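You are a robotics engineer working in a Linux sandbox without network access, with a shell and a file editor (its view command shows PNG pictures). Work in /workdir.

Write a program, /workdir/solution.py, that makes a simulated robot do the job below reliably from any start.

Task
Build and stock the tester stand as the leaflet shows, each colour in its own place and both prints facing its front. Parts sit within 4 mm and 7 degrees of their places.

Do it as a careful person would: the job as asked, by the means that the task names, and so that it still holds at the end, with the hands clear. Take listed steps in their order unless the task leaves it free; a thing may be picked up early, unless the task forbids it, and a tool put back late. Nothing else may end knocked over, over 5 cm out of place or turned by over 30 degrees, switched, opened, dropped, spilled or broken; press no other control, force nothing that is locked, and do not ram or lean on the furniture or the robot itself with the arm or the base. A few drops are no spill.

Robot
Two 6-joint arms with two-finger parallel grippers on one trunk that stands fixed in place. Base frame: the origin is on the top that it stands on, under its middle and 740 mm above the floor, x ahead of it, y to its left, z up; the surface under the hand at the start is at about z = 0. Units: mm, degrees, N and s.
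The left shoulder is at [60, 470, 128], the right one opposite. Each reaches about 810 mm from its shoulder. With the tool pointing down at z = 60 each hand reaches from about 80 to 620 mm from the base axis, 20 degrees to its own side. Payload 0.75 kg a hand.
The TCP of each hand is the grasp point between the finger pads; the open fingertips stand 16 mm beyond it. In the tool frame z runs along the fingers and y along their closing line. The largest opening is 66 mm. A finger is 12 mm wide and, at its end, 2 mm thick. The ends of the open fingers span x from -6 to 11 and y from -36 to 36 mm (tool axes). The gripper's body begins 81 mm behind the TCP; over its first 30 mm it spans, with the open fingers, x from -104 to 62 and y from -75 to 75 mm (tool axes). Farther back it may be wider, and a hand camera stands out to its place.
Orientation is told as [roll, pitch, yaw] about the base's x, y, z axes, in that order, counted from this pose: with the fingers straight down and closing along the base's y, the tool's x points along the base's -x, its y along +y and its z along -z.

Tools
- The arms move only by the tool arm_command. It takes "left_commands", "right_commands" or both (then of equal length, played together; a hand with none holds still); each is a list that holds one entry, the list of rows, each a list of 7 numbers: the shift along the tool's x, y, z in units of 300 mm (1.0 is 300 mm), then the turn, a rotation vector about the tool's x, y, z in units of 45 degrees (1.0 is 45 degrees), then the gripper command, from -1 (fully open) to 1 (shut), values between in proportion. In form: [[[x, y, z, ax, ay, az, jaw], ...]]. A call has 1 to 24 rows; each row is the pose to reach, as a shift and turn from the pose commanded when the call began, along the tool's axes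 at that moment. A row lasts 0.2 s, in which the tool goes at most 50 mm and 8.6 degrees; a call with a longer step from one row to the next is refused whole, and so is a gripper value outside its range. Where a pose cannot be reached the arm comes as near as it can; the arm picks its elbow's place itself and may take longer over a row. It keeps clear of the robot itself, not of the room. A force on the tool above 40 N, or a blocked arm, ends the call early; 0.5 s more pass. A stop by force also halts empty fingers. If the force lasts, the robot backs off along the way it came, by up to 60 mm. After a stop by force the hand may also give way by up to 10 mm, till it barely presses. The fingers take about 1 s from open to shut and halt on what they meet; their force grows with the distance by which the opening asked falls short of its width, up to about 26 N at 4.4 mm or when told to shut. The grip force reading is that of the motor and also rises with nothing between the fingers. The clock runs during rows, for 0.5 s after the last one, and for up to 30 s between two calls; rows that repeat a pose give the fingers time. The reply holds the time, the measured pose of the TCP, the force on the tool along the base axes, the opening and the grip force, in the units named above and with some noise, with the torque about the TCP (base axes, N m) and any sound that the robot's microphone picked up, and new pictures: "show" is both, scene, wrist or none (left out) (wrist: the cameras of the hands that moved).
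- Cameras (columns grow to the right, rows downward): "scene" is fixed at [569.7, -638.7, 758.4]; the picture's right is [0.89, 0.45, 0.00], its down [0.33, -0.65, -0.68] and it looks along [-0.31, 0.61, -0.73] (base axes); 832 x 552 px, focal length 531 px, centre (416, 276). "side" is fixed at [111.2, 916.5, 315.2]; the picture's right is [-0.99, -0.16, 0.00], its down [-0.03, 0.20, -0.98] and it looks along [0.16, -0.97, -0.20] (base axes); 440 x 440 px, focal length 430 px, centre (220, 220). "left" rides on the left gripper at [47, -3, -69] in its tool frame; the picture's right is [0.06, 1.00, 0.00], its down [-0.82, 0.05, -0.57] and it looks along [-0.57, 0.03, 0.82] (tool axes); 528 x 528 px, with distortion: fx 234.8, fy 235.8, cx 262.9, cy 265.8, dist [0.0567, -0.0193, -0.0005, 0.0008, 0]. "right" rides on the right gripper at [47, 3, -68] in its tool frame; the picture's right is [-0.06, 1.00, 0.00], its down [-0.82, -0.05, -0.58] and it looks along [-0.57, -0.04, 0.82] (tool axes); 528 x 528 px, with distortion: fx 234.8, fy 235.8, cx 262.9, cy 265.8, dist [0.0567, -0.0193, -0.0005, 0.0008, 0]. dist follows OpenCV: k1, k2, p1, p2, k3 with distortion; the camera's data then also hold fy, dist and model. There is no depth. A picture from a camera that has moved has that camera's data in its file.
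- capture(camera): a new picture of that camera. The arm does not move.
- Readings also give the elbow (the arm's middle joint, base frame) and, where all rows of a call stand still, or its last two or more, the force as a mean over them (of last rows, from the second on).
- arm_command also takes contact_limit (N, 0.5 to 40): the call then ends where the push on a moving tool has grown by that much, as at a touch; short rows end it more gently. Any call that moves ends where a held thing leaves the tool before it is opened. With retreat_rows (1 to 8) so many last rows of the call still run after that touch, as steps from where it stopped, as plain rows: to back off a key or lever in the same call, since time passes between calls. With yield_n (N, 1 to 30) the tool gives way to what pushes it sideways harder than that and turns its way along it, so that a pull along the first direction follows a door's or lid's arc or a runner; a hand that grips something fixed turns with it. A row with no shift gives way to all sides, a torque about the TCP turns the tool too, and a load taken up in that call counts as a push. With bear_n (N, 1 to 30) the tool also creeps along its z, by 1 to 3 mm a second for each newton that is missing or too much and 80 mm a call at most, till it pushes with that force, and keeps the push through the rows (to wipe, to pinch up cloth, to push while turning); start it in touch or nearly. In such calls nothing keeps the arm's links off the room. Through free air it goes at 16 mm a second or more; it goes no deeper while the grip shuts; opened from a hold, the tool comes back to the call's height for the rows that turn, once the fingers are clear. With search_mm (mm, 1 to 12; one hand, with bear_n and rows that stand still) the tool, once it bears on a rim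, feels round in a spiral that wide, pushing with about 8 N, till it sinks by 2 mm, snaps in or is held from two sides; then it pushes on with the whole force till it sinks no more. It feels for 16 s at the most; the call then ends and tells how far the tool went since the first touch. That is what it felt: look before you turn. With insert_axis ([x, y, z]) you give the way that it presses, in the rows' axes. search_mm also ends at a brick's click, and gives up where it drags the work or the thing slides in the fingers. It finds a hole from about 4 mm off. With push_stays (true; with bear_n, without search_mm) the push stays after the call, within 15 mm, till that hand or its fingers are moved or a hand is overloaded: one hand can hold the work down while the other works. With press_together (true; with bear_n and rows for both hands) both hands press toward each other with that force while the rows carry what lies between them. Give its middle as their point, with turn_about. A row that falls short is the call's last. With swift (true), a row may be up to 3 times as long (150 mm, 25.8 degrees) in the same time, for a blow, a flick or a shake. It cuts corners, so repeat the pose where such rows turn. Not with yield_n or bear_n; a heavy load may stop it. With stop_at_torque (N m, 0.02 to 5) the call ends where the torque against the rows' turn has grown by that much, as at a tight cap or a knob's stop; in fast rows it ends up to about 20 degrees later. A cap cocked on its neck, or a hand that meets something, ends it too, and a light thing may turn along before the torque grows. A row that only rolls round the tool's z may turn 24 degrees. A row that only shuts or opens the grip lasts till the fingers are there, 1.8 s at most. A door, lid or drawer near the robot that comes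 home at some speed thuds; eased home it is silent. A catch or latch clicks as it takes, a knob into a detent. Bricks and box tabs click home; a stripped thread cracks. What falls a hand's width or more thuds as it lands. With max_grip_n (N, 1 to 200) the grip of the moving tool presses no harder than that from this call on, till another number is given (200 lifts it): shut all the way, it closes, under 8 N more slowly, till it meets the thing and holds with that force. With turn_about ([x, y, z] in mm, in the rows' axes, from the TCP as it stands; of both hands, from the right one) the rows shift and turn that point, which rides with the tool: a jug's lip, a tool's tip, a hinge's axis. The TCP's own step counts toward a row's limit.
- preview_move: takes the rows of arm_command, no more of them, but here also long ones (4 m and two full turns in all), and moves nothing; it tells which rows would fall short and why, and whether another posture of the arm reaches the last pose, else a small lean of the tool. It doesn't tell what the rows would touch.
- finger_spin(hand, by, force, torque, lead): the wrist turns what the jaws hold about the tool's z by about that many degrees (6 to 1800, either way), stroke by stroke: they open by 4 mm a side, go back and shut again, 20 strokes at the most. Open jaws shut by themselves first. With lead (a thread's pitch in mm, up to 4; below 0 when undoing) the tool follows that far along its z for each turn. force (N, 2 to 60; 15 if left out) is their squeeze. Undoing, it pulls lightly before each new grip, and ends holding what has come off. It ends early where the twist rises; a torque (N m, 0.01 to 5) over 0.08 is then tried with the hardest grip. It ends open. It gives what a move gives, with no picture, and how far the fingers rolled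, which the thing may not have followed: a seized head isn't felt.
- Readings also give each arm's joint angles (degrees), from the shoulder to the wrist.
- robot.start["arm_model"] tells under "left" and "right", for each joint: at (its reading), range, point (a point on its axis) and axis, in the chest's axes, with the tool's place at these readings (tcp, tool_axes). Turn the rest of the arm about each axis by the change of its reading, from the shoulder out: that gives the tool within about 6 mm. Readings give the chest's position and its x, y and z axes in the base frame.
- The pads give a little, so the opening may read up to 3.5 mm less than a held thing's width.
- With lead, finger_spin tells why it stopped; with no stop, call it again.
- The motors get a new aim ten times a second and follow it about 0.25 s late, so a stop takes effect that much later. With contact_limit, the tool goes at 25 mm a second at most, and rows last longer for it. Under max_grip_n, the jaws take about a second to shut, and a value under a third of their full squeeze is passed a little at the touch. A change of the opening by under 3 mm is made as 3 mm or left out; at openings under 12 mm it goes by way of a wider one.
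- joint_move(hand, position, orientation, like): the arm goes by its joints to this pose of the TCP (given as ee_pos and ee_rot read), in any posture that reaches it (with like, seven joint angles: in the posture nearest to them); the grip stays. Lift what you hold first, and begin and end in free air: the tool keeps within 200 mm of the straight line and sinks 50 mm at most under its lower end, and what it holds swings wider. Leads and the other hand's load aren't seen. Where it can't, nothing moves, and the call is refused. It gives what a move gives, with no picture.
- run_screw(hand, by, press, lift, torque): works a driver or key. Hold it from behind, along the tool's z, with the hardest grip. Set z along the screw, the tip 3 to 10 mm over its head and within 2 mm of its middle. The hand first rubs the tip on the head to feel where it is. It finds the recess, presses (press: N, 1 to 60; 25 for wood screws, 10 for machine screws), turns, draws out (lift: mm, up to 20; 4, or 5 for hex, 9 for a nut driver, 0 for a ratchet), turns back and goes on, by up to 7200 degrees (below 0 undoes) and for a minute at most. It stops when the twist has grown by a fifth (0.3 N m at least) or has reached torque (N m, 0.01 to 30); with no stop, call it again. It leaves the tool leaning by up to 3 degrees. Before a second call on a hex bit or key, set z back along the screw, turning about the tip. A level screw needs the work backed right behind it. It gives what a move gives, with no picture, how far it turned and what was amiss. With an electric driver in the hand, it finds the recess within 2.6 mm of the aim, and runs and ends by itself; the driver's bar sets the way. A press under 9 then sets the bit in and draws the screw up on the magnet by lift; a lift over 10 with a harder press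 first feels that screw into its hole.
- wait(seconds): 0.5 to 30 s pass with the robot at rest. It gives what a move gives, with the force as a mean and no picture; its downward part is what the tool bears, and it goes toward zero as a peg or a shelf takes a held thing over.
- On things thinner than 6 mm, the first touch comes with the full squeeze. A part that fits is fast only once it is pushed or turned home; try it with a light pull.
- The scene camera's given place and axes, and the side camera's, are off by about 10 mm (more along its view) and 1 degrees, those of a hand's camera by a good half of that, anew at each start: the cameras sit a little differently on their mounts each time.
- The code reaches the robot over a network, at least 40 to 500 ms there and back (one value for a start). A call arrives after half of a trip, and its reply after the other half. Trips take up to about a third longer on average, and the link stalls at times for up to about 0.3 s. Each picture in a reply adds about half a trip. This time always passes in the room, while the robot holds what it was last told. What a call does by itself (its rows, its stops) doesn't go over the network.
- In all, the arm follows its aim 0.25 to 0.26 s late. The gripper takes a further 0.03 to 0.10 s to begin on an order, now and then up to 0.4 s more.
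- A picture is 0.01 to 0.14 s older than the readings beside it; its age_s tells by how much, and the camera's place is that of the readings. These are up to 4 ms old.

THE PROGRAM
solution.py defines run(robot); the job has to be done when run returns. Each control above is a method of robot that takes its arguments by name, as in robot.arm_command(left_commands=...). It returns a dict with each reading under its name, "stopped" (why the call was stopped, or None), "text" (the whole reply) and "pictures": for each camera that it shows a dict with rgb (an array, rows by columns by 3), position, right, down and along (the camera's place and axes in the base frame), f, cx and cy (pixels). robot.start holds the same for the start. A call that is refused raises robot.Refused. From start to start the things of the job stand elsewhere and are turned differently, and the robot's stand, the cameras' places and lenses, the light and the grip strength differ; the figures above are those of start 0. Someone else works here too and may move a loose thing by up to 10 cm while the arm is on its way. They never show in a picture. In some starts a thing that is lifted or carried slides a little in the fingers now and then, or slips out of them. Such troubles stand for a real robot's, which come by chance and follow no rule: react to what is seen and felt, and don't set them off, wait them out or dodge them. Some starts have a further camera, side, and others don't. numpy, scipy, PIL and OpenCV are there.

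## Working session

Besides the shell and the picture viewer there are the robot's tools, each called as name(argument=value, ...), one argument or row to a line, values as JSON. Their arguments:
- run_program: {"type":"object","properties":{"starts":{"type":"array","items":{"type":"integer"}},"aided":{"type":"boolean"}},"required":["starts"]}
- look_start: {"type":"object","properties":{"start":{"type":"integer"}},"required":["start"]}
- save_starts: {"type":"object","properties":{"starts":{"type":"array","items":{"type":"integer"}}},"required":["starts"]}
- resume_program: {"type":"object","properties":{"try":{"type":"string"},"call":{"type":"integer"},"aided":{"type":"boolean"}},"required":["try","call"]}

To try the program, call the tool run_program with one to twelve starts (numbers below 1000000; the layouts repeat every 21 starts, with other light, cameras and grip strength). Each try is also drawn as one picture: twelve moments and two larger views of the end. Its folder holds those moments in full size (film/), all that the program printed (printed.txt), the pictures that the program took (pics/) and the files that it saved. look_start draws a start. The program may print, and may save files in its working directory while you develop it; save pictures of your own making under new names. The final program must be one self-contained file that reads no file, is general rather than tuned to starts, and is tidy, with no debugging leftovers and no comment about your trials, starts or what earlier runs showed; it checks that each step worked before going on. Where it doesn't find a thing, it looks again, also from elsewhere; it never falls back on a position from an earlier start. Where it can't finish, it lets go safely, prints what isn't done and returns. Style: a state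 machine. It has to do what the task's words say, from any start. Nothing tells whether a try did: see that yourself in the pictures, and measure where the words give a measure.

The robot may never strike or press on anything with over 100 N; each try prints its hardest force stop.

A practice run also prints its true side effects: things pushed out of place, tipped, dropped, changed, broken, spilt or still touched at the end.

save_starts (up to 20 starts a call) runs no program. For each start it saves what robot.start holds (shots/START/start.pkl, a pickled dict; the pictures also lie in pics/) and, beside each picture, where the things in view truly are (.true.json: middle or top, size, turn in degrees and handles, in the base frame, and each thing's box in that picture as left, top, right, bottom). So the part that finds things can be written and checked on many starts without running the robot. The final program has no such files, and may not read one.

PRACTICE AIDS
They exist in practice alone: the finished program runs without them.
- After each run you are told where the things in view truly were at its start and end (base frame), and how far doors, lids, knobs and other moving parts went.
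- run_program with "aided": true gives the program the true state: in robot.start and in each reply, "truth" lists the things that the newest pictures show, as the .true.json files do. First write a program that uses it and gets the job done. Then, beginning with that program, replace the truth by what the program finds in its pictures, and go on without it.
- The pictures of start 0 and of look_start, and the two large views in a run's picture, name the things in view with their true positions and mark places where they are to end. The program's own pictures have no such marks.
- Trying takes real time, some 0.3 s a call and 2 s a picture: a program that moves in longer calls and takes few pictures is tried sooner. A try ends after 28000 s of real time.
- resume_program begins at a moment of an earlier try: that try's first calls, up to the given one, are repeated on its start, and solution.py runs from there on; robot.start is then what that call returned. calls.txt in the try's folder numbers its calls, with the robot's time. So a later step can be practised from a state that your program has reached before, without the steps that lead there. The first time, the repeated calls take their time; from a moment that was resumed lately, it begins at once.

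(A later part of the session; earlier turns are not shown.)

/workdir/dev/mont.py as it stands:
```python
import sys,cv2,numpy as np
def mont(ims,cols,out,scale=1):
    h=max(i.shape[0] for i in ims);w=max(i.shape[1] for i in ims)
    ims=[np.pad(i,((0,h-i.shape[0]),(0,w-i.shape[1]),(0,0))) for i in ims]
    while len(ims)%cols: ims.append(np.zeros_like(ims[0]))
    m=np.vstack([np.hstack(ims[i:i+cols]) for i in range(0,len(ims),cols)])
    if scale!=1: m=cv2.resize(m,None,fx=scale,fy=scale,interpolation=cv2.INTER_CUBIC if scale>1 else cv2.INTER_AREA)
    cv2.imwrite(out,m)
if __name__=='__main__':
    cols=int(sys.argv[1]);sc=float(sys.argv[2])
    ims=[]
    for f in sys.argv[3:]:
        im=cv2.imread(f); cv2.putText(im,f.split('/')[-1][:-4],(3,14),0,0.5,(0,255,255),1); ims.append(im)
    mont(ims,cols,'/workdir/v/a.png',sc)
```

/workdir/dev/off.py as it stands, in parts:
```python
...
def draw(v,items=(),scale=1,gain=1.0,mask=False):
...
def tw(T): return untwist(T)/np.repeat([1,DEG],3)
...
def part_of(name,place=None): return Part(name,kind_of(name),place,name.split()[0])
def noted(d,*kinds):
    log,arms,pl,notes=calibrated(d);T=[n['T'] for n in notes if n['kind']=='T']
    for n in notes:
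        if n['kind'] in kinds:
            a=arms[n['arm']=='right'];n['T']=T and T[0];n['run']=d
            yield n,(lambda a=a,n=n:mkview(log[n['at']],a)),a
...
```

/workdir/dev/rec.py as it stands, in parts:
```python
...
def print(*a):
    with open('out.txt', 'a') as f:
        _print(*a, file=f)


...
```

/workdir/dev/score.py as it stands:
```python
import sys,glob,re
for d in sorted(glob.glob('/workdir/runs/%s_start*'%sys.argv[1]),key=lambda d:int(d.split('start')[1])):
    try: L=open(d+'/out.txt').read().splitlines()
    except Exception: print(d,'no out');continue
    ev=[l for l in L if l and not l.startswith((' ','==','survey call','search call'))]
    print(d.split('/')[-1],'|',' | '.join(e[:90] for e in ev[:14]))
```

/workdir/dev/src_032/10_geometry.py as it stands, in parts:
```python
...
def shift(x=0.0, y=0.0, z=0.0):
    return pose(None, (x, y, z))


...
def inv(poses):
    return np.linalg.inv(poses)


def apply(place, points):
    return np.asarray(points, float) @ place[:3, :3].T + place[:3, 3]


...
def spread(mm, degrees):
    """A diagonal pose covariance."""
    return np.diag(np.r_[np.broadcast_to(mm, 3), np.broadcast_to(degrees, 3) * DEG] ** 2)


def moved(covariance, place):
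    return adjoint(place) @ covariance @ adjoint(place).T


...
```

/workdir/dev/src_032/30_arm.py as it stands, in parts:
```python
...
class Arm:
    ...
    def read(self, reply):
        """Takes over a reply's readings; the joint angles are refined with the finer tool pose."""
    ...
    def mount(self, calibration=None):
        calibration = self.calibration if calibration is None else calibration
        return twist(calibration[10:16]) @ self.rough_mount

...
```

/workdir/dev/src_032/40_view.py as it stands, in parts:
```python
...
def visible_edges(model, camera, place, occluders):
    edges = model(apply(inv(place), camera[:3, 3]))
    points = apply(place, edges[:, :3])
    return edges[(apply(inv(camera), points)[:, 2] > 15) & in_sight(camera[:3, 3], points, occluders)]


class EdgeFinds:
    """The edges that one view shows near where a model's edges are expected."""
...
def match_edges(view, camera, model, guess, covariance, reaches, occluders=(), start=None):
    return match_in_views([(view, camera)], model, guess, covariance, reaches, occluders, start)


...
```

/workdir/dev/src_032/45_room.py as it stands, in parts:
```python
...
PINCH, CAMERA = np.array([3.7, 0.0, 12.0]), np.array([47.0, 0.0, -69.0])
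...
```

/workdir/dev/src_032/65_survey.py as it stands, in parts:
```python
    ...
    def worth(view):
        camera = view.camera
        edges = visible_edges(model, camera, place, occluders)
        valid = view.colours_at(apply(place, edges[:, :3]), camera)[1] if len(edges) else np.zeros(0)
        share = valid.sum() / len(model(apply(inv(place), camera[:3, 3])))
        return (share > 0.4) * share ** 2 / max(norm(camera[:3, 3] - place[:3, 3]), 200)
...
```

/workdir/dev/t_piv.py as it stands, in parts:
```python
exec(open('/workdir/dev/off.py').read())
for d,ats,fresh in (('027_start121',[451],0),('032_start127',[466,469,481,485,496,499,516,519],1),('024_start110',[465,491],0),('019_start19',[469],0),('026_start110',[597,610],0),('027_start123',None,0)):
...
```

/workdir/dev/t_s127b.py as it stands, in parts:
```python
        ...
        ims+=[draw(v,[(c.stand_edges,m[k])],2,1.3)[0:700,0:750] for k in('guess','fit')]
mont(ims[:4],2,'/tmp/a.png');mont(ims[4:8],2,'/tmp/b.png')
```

```bash
cd /workdir && python dev/score.py 033; for d in runs/033_*; do echo "${d#runs/} "; awk '/front strip/&&/==/{f=1;n=0;printf "\n  %s %s %s",$(NF-10),$(NF-9),$(NF-8)} f&&/ hand/&&n<3{gsub(/[\[\]]/," ");printf " | hand %5.1f %5.1f ",$4,$6;n++} f&&/ plinth/&&n<2{gsub(/[\[\]]/," ");printf "| %5.1f %5.1f %5.2f c%s n%s ",$2,$3,$7,$8,$9;n++} f&&/ sink/{printf "%s",$0} END{print ""}' $d/out.txt; done | cut -c1-220
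```

```text
033_start106 | The tester stand is built and stocked.
033_start112 | approach: the front strip is not where it was | The tester stand is built and stocked.
033_start121 | The tester stand is built and stocked.
033_start125 | insert: the front strip has stopped 5 mm above its seat | The tester stand is built and stocked.
033_start127 | approach: the front strip is not where it was | The tester stand is built and stocked.
033_start133 | grasp: the right arm was stopped: stopped in row 7 (right hand): the held thing left the t | The tester stand is built and stocked.
033_start106 

  left cost 1.4 | hand  -1.3   0.1 |  -0.3   0.2  0.22 c0.67 n137  | hand  -0.1  -0.4  sink 9.7(3.8,-0.3) 8.7(-1.4,-0.0) 4.6(-1.7,-0.8) -0.8(-0.6,-0.8) -1.0(-0.3,-0.8)
  tilt 0 [-34. | hand  -1.0  -0.1 |   0.4  -1.5  0.36 c0.68 n153  | hand  -1.2  -0.1  sink 9.0(5.1,-0.7) 7.6(-2.7,-0.3) 3.0(-3.0,-0.4) -0.8(-1.7,0.1) -1.1(-1.7,0.1)
  1.8 tilt 10 | hand  -0.4  -0.6 |  -0.0   0.1  0.34 c0.61 n141  | hand  -0.8  -0.7  sink 8.3(2.6,0.2) 8.0(-0.4,0.1) 3.0(-0.4,-0.2) -0.4(0.3,-0.4) -1.0(0.3,-0.2)
  tilt 0 [34. | hand   0.3  -0.1 |  -0.2  -0.8  0.17 c0.69 n145  | hand  -0.3   0.2  sink 10.0(-4.6,-0.1) 9.8(0.7,0.1) 2.0(0.9,-0.1) -0.2(1.0,0.0) -0.3(1.1,0.2)
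  1.8 tilt 10 | hand  -0.5  -0.3 |   0.6   0.1 -0.02 c0.63 n141  | hand  -0.7  -0.1  sink 9.6(3.9,-0.0) 8.7(-2.4,-0.1) 4.6(-3.0,-0.1) -1.2(-1.1,-2.0) -1.0(-1.1,-1.7)
033_start112 

  left cost 1.4 | hand   0.2   0.3 |  -1.1  -1.9 -0.53 c0.58 n164  | hand   0.0   0.3  sink 7.5(-2.3,0.1) 9.4(1.3,0.2) 3.3(1.2,0.4) -2.4(0.3,0.5) -2.8(0.1,0.5)
  tilt 0 [-34.|  -0.1   0.3  0.43 c0.57 n326 |   0.1  -0.2 -0.06 c0.57 n489 
  1.8 tilt 10 | hand   0.1  -0.3 |   0.5  -0.8 -0.24 c0.48 n154  | hand   0.3  -0.5  sink 11.3(5.7,0.2) 8.5(-1.1,-0.2) 1.2(-1.6,-0.5) -1.0(-1.7,-0.3) -1.6(-2.5,-0.3)
  tilt 0 [34. | hand  -0.3   0.1 |  -0.3  -0.6  0.16 c0.59 n145  | hand  -0.4   0.2  sink 8.6(-3.0,-0.2) 9.2(1.0,0.2) 4.1(1.1,-0.0) -1.9(-0.1,-0.0) -2.3(-0.7,-0.1)
  1.6 tilt 10 | hand  -0.2   0.0 |   1.1  -0.8 -0.04 c0.58 n159  | hand  -0.3   0.1  sink 9.0(3.5,-0.3) 9.7(-1.5,-0.4) 1.9(-2.1,-0.2) -0.8(-1.7,-0.1) -1.2(-2.0,-0.1)
033_start121 

  left cost 1.4 | hand  -0.3  -0.0 |  -1.9  -0.4 -0.30 c0.57 n131  | hand  -1.2  -0.3  sink 9.0(-5.7,0.2) 8.2(1.7,0.8) 1.9(1.7,0.4) -0.4(1.6,0.6) -0.6(1.7,0.5)
  tilt 0 [-34. | hand  -0.7   0.2 |  -1.1   0.1  0.07 c0.67 n125  | hand  -0.7   0.2  sink 10.6(5.2,-0.0) 9.3(-0.4,1.0) 2.3(-1.0,0.5) 0.3(-0.8,0.5) 0.3(-1.2,0.7)
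  1.7 tilt 10 | hand  -0.1  -0.5 |  -0.6  -0.0 -0.03 c0.53 n145  | hand   0.9   0.2  sink 8.1(3.2,0.2) 8.9(-1.2,-0.7) 3.3(-1.8,-0.5) 0.5(-0.3,0.0) 0.7(1.1,0.5)
  2.5 tilt 10 | hand   0.9   0.1 |  -0.7   0.6 -0.11 c0.56 n140  | hand   0.5  -0.1  sink 10.4(-4.4,0.3) 8.5(2.3,0.3) 3.6(2.6,-0.0) 0.3(2.8,0.1) 0.2(3.2,0.3)
  1.6 tilt 10 | hand  -2.3   0.4 |  -0.5   0.5  0.18 c0.58 n138  | hand  -2.3   0.5  sink 10.5(4.8,-0.3) 9.1(-2.3,0.7) 2.6(-2.4,0.6) 1.0(-2.7,0.5) 0.8(-3.2,0.6)
033_start125 

  left cost 1.4 | hand  -1.0  -0.3 |   0.6   0.0  0.04 c0.56 n140  | hand  -3.0  -0.2  sink 9.3(2.4,-0.4) 9.2(-1.7,0.7) 5.0(-2.9,2.8) 4.5(0.4,3.9) 4.7(3.3,4.4) 4.8(4.8,5.3) 4.9(5.1,5.1) 4.7(5.2,5.1) sink 9.2(4.1,-0.2) 8.
  tilt 0 [-34. | hand  -0.3   0.0 |  -0.1   0.4 -0.04 c0.50 n113  | hand  -0.1  -0.0  sink 9.1(3.4,0.2) 7.5(-3.5,0.2) 3.3(-2.8,0.3) -0.5(-0.9,0.9) -0.4(0.1,1.2)
  1.8 tilt 10 | hand  -1.5   0.4 |  -0.3   0.2 -0.01 c0.60 n154  | hand  -5.1   0.5  sink 8.2(3.6,-0.2) 8.9(-3.1,-0.4) 3.4(-2.7,1.2) -0.5(1.6,0.1) -3.8(0.4,0.5) -6.5(0.9,0.0) -6.7(1.4,0.3)
  tilt 0 [34. | hand  -1.4   0.2 |   0.6   0.7 -0.29 c0.57 n122  | hand  -5.4   0.2  sink 11.2(-4.4,-0.2) 9.8(1.4,-1.0) 4.9(2.9,1.7) 0.8(-0.8,0.2) -1.5(-0.5,0.0) -3.5(-0.1,0.2) -4.3(-0.4,-0.0)
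  1.8 tilt 10 | hand  -6.4   0.1 |  -0.1   0.3 -0.19 c0.57 n131  | hand   2.1  -0.1  sink 10.3(6.1,-0.2) 8.8(-2.7,1.2) 2.2(-3.0,-1.4) -2.5(-1.5,-0.3) -5.2(-1.6,-0.2) -7.2(-1.8,0.2) -7.5(-1.8,0.1)
033_start127 

  left cost 1.4 | hand  -0.2   0.0 |  -0.2  -0.2  0.19 c0.63 n135  | hand  -0.3   0.1  sink 8.0(3.0,-0.2) 7.4(-1.1,-0.1) 3.4(-1.2,-0.3) -0.9(-0.0,-1.1) -1.3(-0.1,-1.1)
  tilt 0 [-34. | hand  -2.0   0.3 |   0.8  -0.4 -0.32 c0.66 n124  | hand  -0.7  -0.1  sink 11.1(4.2,-1.1) 9.6(-0.1,-0.2) 4.1(-1.7,0.4) -0.7(-1.5,0.7) -0.8(-1.5,0.8)
  1.8 tilt 10 | hand  -0.1  -0.4 |   0.2  -1.0  0.09 c0.63 n137  | hand  -0.3  -0.4  sink 11.1(3.8,0.6) 9.6(-0.5,0.6) 3.2(-0.2,0.1) -0.8(0.8,0.1) -0.8(0.8,0.0)
  tilt 0 [34. | hand  -0.1   0.1 |  -0.1   0.2 -0.33 c0.68 n130  | hand  -0.4   0.2  sink 14.1(-4.7,0.1) 7.6(-6.0,-0.7) 8.6(0.5,-0.4) 1.7(0.7,-0.6) 0.3(0.8,-0.3)
  2.0 tilt 10|   0.1  -0.6  0.19 c0.62 n470 |  -0.5   0.3 -0.23 c0.63 n323 
033_start133 

  left cost 1.4 | hand -12.0  -1.0 |  -0.0   0.1 -0.33 c0.63 n149  | hand  -3.7  -0.5  sink 7.8(-2.2,0.4) 8.1(2.7,-0.6) 3.2(1.9,-0.6) -0.7(-2.2,-0.1) -2.4(-2.7,0.0) -4.0(-2.4,0.1) -6.0(-2.0,0.1) -8.6(-1.5,-0.1) -12.2(-1.
  tilt 0 [-34. | hand   0.0   0.1 |   0.6   0.2 -0.19 c0.61 n122  | hand   1.6  -0.4  sink 9.9(5.9,0.2) 8.8(-1.2,-0.2) 2.1(-1.7,-0.2) -0.4(-1.3,-0.3) -0.8(-1.6,-0.3)
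  1.8 tilt 10 | hand  -0.3  -0.0 |   0.5   0.1 -0.33 c0.60 n114  | hand   0.2  -0.3  sink 9.2(5.0,0.3) 7.7(-0.8,0.1) 1.3(-1.1,0.2) -0.6(-1.8,-0.2) -0.8(-2.0,-0.3)
  tilt 0 [34. | hand  -0.5   0.2 |   0.4   0.2 -0.30 c0.64 n126  | hand  -0.4   0.2  sink 8.7(-3.8,0.1) 10.5(0.9,0.1) 4.0(1.3,-0.4) 0.1(0.1,-0.2) 0.1(-0.3,0.1)
  1.7 tilt 10 | hand  -0.2  -0.1 |   0.7   0.2 -0.23 c0.58 n118  | hand   0.2  -0.4  sink 11.2(4.2,0.1) 9.2(-1.4,0.1) 2.0(-1.7,-0.2) -0.4(-1.6,0.1) -0.6(-2.0,0.0)
```

```bash
cd /workdir && awk '/== front strip/{f=1} f' runs/033_start125/out.txt | grep -v "pre " | head -16 | cut -c1-190; grep -B6 -A14 "^grasp:" runs/033_start133/out.txt | cut -c1-160; grep -B3 -A3 "not where" runs/033_start1{12,27}/out.txt | cut -c20-170
cat > dev/t_s2.py <<'E'
exec(open('/workdir/dev/off.py').read())
ims=[]
for d,idx in (('033_start133',[0,1]),('033_start125',[0,1,2,3,6,7,8,9,10,11])):
    L=[x for x in noted('runs/'+d,'over') if x[0]['name']=='front strip']
    for i in idx:
        n,v,a=L[i];v=v();p=part_of('front strip')
        im=draw(v,[(p.edges,n['fit'],a.mount())],2)[0:800,400:650].copy()
        cv2.putText(im,'%s %d %.1f'%(d[-3:],i,tw(n['grip']@n['fit'])[2]),(3,20),0,0.6,(0,255,255),2)
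        ims.append(im)
mont(ims,6,'/tmp/a.png')
E
python dev/t_s2.py
```

```text
== front strip left cost 1.4 tilt 0 [-34.   0.  22.] seat call 487
 grasp gap 3.0 [ 0.04  0.28 -0.07]
 hand [-0.07 -0.03 -1.03 -0.11 -0.33 -0.04] 0.71 26 gap 3.0
 plinth [ 0.63  0.02  1.92 -0.48 -0.22  0.04] 0.56 140
 hand [-0.21  0.04 -2.99 -0.45 -0.21 -0.01] 0.62 29 gap 3.0
 hover 5 calls [ 1.25  0.5  15.89  0.32 -0.6  -0.32] mouth [4.31 0.  ]
 sink 9.3(2.4,-0.4) 9.2(-1.7,0.7) 5.0(-2.9,2.8) 4.5(0.4,3.9) 4.7(3.3,4.4) 4.8(4.8,5.3) 4.9(5.1,5.1) 4.7(5.2,5.1)
insert: the front strip has stopped 5 mm above its seat
 hand [-0.68  0.18 -0.24 -0.35  1.17  0.02] 0.80 27 gap 3.0
 plinth [-0.09  0.06  1.67 -0.61 -0.17  0.11] 0.58 153
 hand [-1.6   0.25 -3.7  -0.48  2.84  0.06] 0.71 34 gap 3.0
 hover 5 calls [ 2.62  0.45 17.84  0.23 -0.82  0.02] mouth [4.31 0.  ]
 sink 9.2(4.1,-0.2) 8.1(-3.6,0.8) 3.2(-2.7,1.3) -2.9(0.5,-0.2) -6.7(0.9,0.3) -8.6(0.8,0.3) -9.7(0.7,0.3)
 plinth [-0.02 -0.25  0.79  0.31  0.15  0.12] 0.62 282
 seated [ 0.19  0.4  -0.48 -0.46  0.03  0.01] 0.82 62
== again front strip left cost 1.8 tilt 0 [-34.   0.  22.] [  9.  -0. 103.] call 529
 plinth [ 1.41 -0.16  0.58  0.01 -0.08 -0.05] 0.83 294
 seated [ 0.45  0.08  0.09 -0.03  0.04 -0.46] 0.65 108
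== lipstick deck right cost 0.1 tilt 0 [ 0.  0. -5.] seat call 121
 pre [ 0.78  0.25 -0.1   0.09] 0.71 177
 pre [-0.14  0.09 -0.23  0.08] 0.66 170
 pre [ 0.25 -0.02 -0.1   0.02] 0.62 156
grasp: the right arm was stopped: stopped in row 7 (right hand): the held thing left the tool; the commanded pose is now the measured one
 lost 4 (array([ 449.8, -194.6,   17. ]), array([ 0., -0.,  1.])) []
search call 143 []
== lipstick deck right cost 0.1 tilt 0 [ 0.  0. -5.] seat call 143
 pre [-0.01  0.42 -0.18  0.09] 0.71 182
 pre [ 0.13  0.07 -0.19 -0.06] 0.65 168
 pre [-0.16 -0.1  -0.15  0.01] 0.61 152
 grasp gap 53.8 [-0.59  1.39  0.11]
 hand [ 0.03  0.12 -0.08  0.03 -0.08 -0.11] 0.57 162 gap 53.8
 plinth [-0.57 -0.57 -0.19  0.32  0.12 -0.17] 0.83 127
 hand [ 0.    0.02 -0.14  0.07  0.06 -0.07] 0.58 162 gap 53.8
 plinth [-0.13 -0.03 -0.08  0.38  0.18 -0.05] 0.77 115
 hover 12 calls [ 0.83 -0.46 19.53 -0.71 -0.7   0.07] mouth [0. 0.]
 sink 9.7(0.8,-0.5) 5.2(0.5,0.1) 0.2(1.8,-0.2) 0.2(1.8,-0.3)
 plinth [ 0.32  0.25  0.09  0.05 -0.02  0.33] 0.87 266
ut.txt- pre [-8.16 -0.64  0.2   0.31] 0.80 25
ut.txt- pre [ 2.03 -0.03 -0.37  0.08] 0.81 23
ut.txt- pre [ 0.09 -0.18 -0.03 -0.06] 0.26 22
ut.txt:approach: the front strip is not where it was
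ut.txt- plinth [-0.09  0.32 -0.21 -0.64 -0.04  0.43] 0.57 326
ut.txt- plinth [ 0.06 -0.19  0.75  0.15 -0.09 -0.06] 0.57 489
ut.txt- seated [-0.33 -0.03 -0.29  0.55 -0.01 -0.02] 0.79 62

ut.txt- pre [-5.2  -1.16  0.18  3.11] 0.63 23
ut.txt- pre [ 3.07  0.22 -0.74 -0.47] 0.64 21
ut.txt- pre [ 0.01  0.41 -0.02 -0.21] 0.25 21
ut.txt:approach: the front strip is not where it was
ut.txt- plinth [ 0.09 -0.59  0.65  0.12  0.18  0.19] 0.62 470
ut.txt- seated [ 0.31 -0.01 -0.23  0.55  0.    0.04] 0.75 62
ut.txt-search call 599 []
```

View /tmp/a.png

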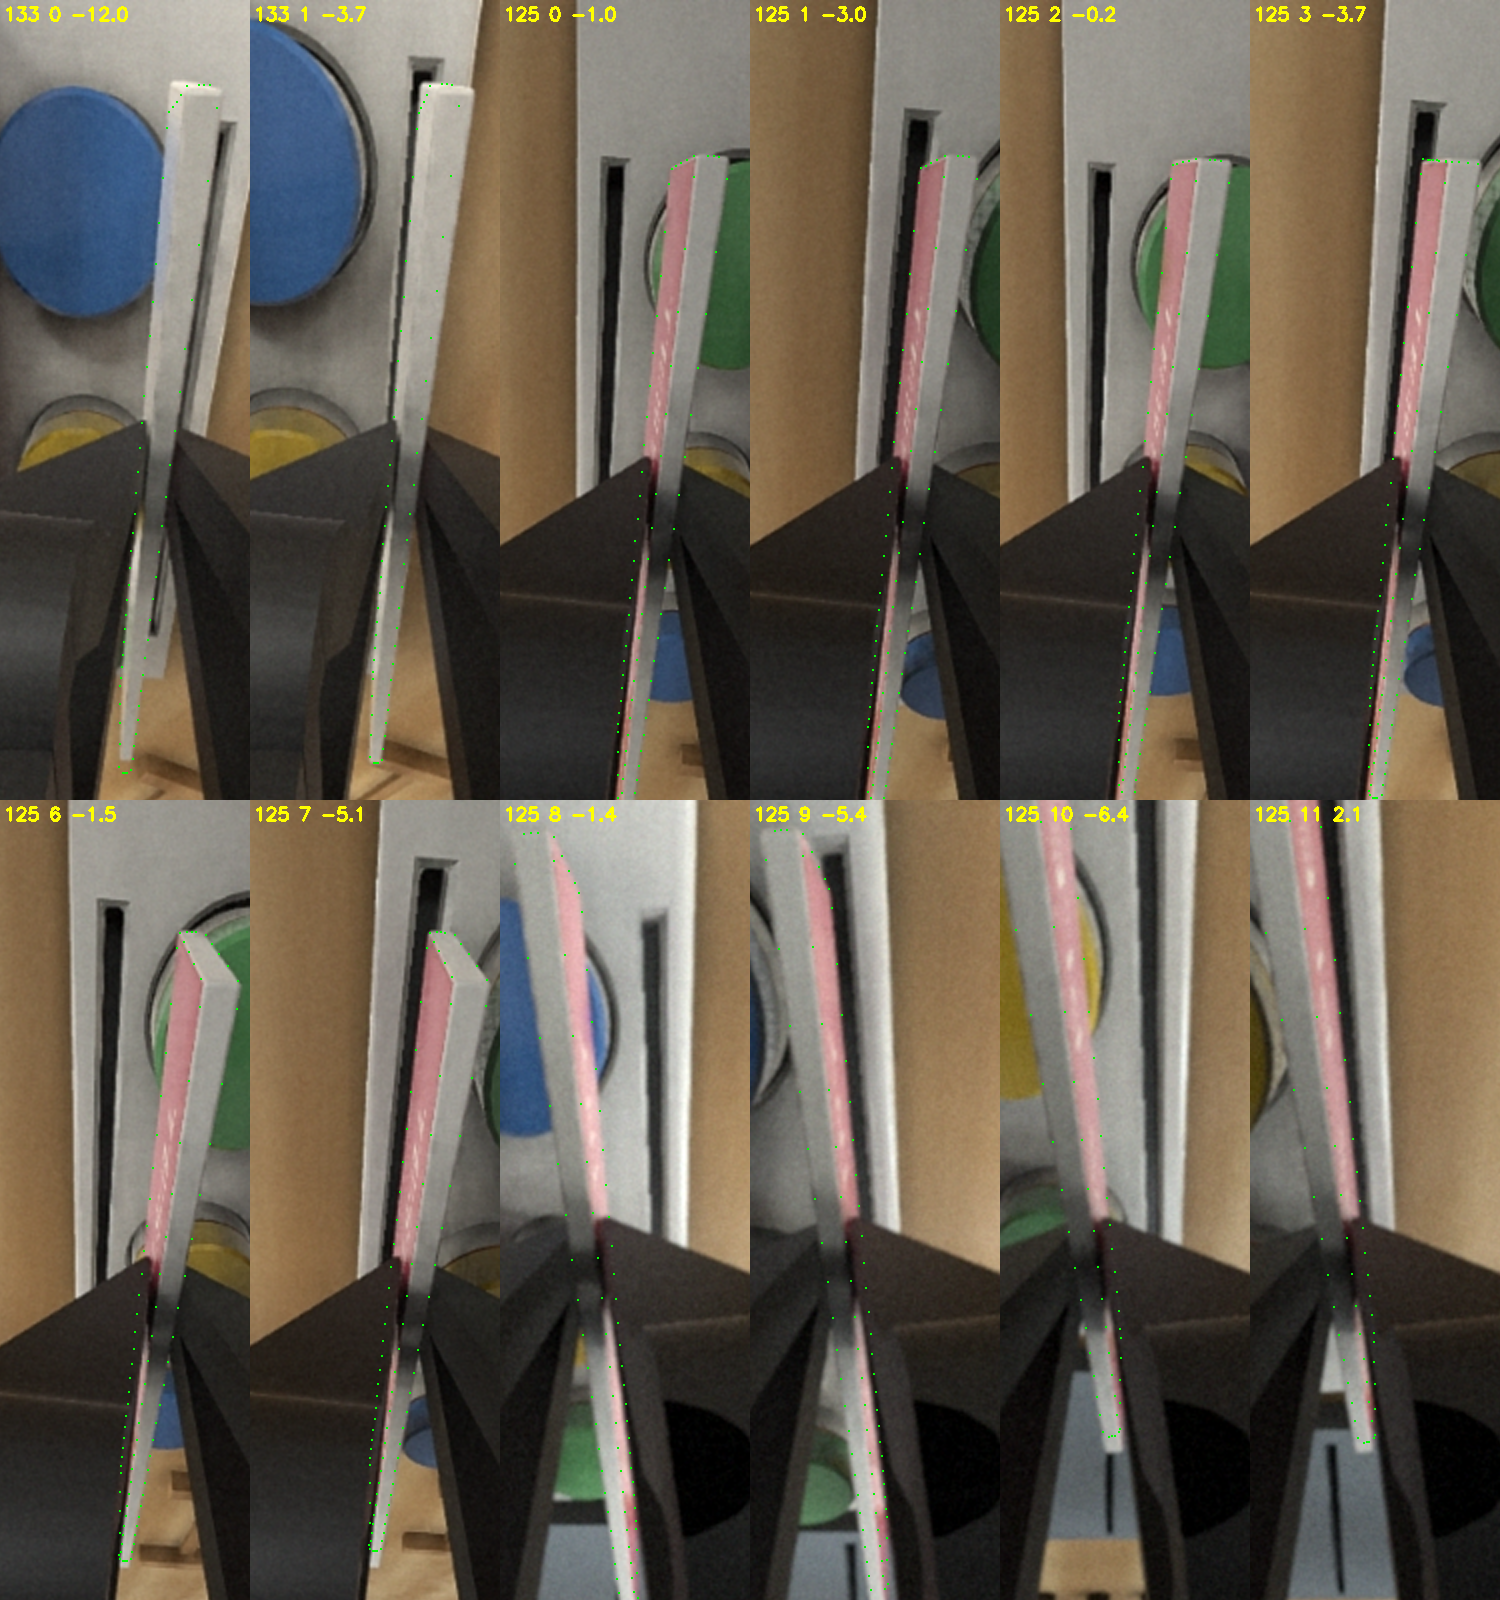

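```bash
cd /workdir && cat > dev/t_s3.py <<'E'
exec(open('/workdir/dev/off.py').read())
ims=[]
for d,idx in (('033_start133',[0]),('033_start125',[1,7,9,10]),('027_start116',[0])):
    L=[x for x in noted('runs/'+d,'over') if x[0]['name']=='front strip']
    for i in idx:
        n,v,a=L[i];v=v();p=part_of('front strip');mount=a.mount();print(d,i,'eye',apply(n['grip'],mount[:3,3]))
        for s in (0,3,6,12):
            grip=shift(z=s)@n['grip']
            cov=(moved(spread((0.7,0.15,0.7),(0.5,0.5,0.4)),grip@shift(*PINCH))+moved(spread(0.15,0.1),grip@mount)+spread((0,0,1),0))
            m=match_edges(v,mount,p.edges,inv(grip),cov,(4,3,2))
            e=visible_edges(p.edges,mount,m.place,());f=EdgeFinds(v,mount,e,m.place,2);far=(abs(e[:,4])>0.5)
            print('  ',s,tw(n['grip']@m.place).round(1),'%.2f'%m.clarity,m.count,[(int(x),int(z),int(iv),round(float(st),1)) for x,z,iv,st in zip(e[far,0],e[far,2],f.in_view[far],f.strength[far])][1::3],'worth',f.worth[far].sum().round(1),f.worth[~far].sum().round(1))
        im=draw(v,[(p.edges,inv(n['grip']),mount)],4,mask=True)[1000:1800,900:1200].copy();ims.append(im)
mont(ims,6,'/tmp/a.png')
E
python dev/t_s3.py
```

```text
033_start133 0 eye [ 74.49   6.62 106.88]
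   0 [ 0.1 -0.   0.2  0.3 -0.   0.2] 0.33 40 [(-85, 36, 1, 9.7), (85, 36, 1, -0.0)] worth 110.1 86.6
   3 [ 0.3  0.4 -2.5  0.5 -0.2 -0.3] 0.26 41 [(-85, 36, 1, 1.0), (85, 36, 1, -0.0)] worth 109.5 86.8
   6 [-0.7  0.5 -5.2  0.8 -0.2 -0.6] 0.52 41 [(-85, 36, 1, -0.0), (85, 36, 1, 10.0)] worth 108.8 85.5
   12 [  0.6   0.  -12.    0.9  -1.   -0.3] 0.61 41 [(-85, 36, 1, 1.4), (85, 36, 1, 9.2)] worth 107.3 84.0
033_start125 1 eye [-81.32 -10.21 105.82]
   0 [-0.   0.  -0.8 -0.3 -0.3  0.1] 0.61 27 [(-85, 36, 1, 4.2), (85, 36, 0, 0.0)] worth 72.0 54.0
   3 [-0.2  0.  -3.  -0.4 -0.2 -0. ] 0.62 29 [(-85, 36, 1, 4.1), (85, 36, 0, 0.0)] worth 72.0 59.3
   6 [-0.4  0.1 -4.9 -0.5 -0.1 -0.1] 0.63 29 [(-85, 36, 1, 4.1), (85, 36, 0, 0.0)] worth 72.0 59.1
   12 [-0.7  0.2 -8.3 -0.8  0.1 -0.3] 0.62 29 [(-85, 36, 1, 4.2), (85, 36, 0, 0.0)] worth 72.0 58.6
033_start125 7 eye [-95.16 -10.21  95.71]
   0 [-0.6 -0.1 -2.  -0.2  0.3  0. ] 0.73 33 [(-85, 0, 1, 20.3), (85, 36, 0, 0.0)] worth 9.0 59.9
   3 [-0.5  0.  -3.6 -0.4  0.4 -0. ] 0.74 33 [(-85, 0, 1, 20.0), (85, 36, 0, 0.0)] worth 9.0 61.2
   6 [-0.3  0.1 -5.1 -0.5  0.5 -0. ] 0.75 33 [(-85, 0, 1, 20.7), (85, 36, 0, 0.0)] worth 9.0 61.0
   12 [  0.4   0.6 -11.2   0.6  -0.4  -0.2] 0.42 35 [(-85, 0, 1, 24.6), (85, 36, 0, 0.0)] worth 8.7 63.4
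033_start125 9 eye [ 71.62  -8.2  101.35]
   0 [-0.4 -0.  -1.2 -0.4  0.3 -0.1] 0.49 34 [(-85, 36, 0, 0.0), (85, 36, 1, 4.2)] worth 72.0 69.2
   3 [ 0.1  0.1 -3.5 -0.5  0.3 -0. ] 0.52 34 [(-85, 36, 0, 0.0), (85, 36, 1, 4.0)] worth 72.0 69.1
   6 [ 0.5  0.  -5.4 -0.7  0.2  0.1] 0.55 32 [(-85, 36, 0, 0.0), (85, 36, 1, 4.1)] worth 72.0 69.5
   12 [ 0.6  0.2 -9.  -0.9 -0.2  0.2] 0.31 31 [(-85, 36, 0, 0.0), (85, 36, 1, 0.0)] worth 72.0 67.2
033_start125 10 eye [16.5  -8.2  94.64]
   0 [-0.1  0.1 -2.3 -0.1  0.2  0. ] 0.61 23 [(-85, 36, 0, 0.0)] worth 0.0 74.2
   3 [-0.1  0.2 -4.2 -0.3  0.2  0. ] 0.64 23 [(-85, 36, 0, 0.0)] worth 0.0 74.1
   6 [ 0.   0.2 -4.4 -0.5 -0.  -0. ] 0.64 23 [(-85, 36, 0, 0.0)] worth 0.0 74.1
   12 [ -0.    0.6 -11.1   0.5   0.1  -0.2] 0.21 24 [(-85, 36, 0, 0.0)] worth 0.0 73.9
027_start116 0 eye [ 71.3   4.9 104.1]
   0 [ 0.7  0.4  0.6  0.7 -0.5 -0.4] 0.32 45 [(-85, 36, 1, 0.0), (85, 36, 1, 0.4)] worth 111.3 91.9
   3 [ 1.2  0.2 -3.   1.  -1.  -0.4] 0.54 44 [(-85, 36, 1, 37.3), (85, 36, 1, 0.4)] worth 110.4 93.2
   6 [-0.1 -0.2 -5.1 -0.4  0.3 -0. ] 0.48 46 [(-85, 36, 1, 37.3), (85, 36, 1, -0.0)] worth 110.3 95.5
   12 [  0.2  -0.5 -11.2  -0.3   0.1   0.2] 0.31 46 [(-85, 36, 1, 0.0), (85, 36, 1, 0.1)] worth 108.9 93.9
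```

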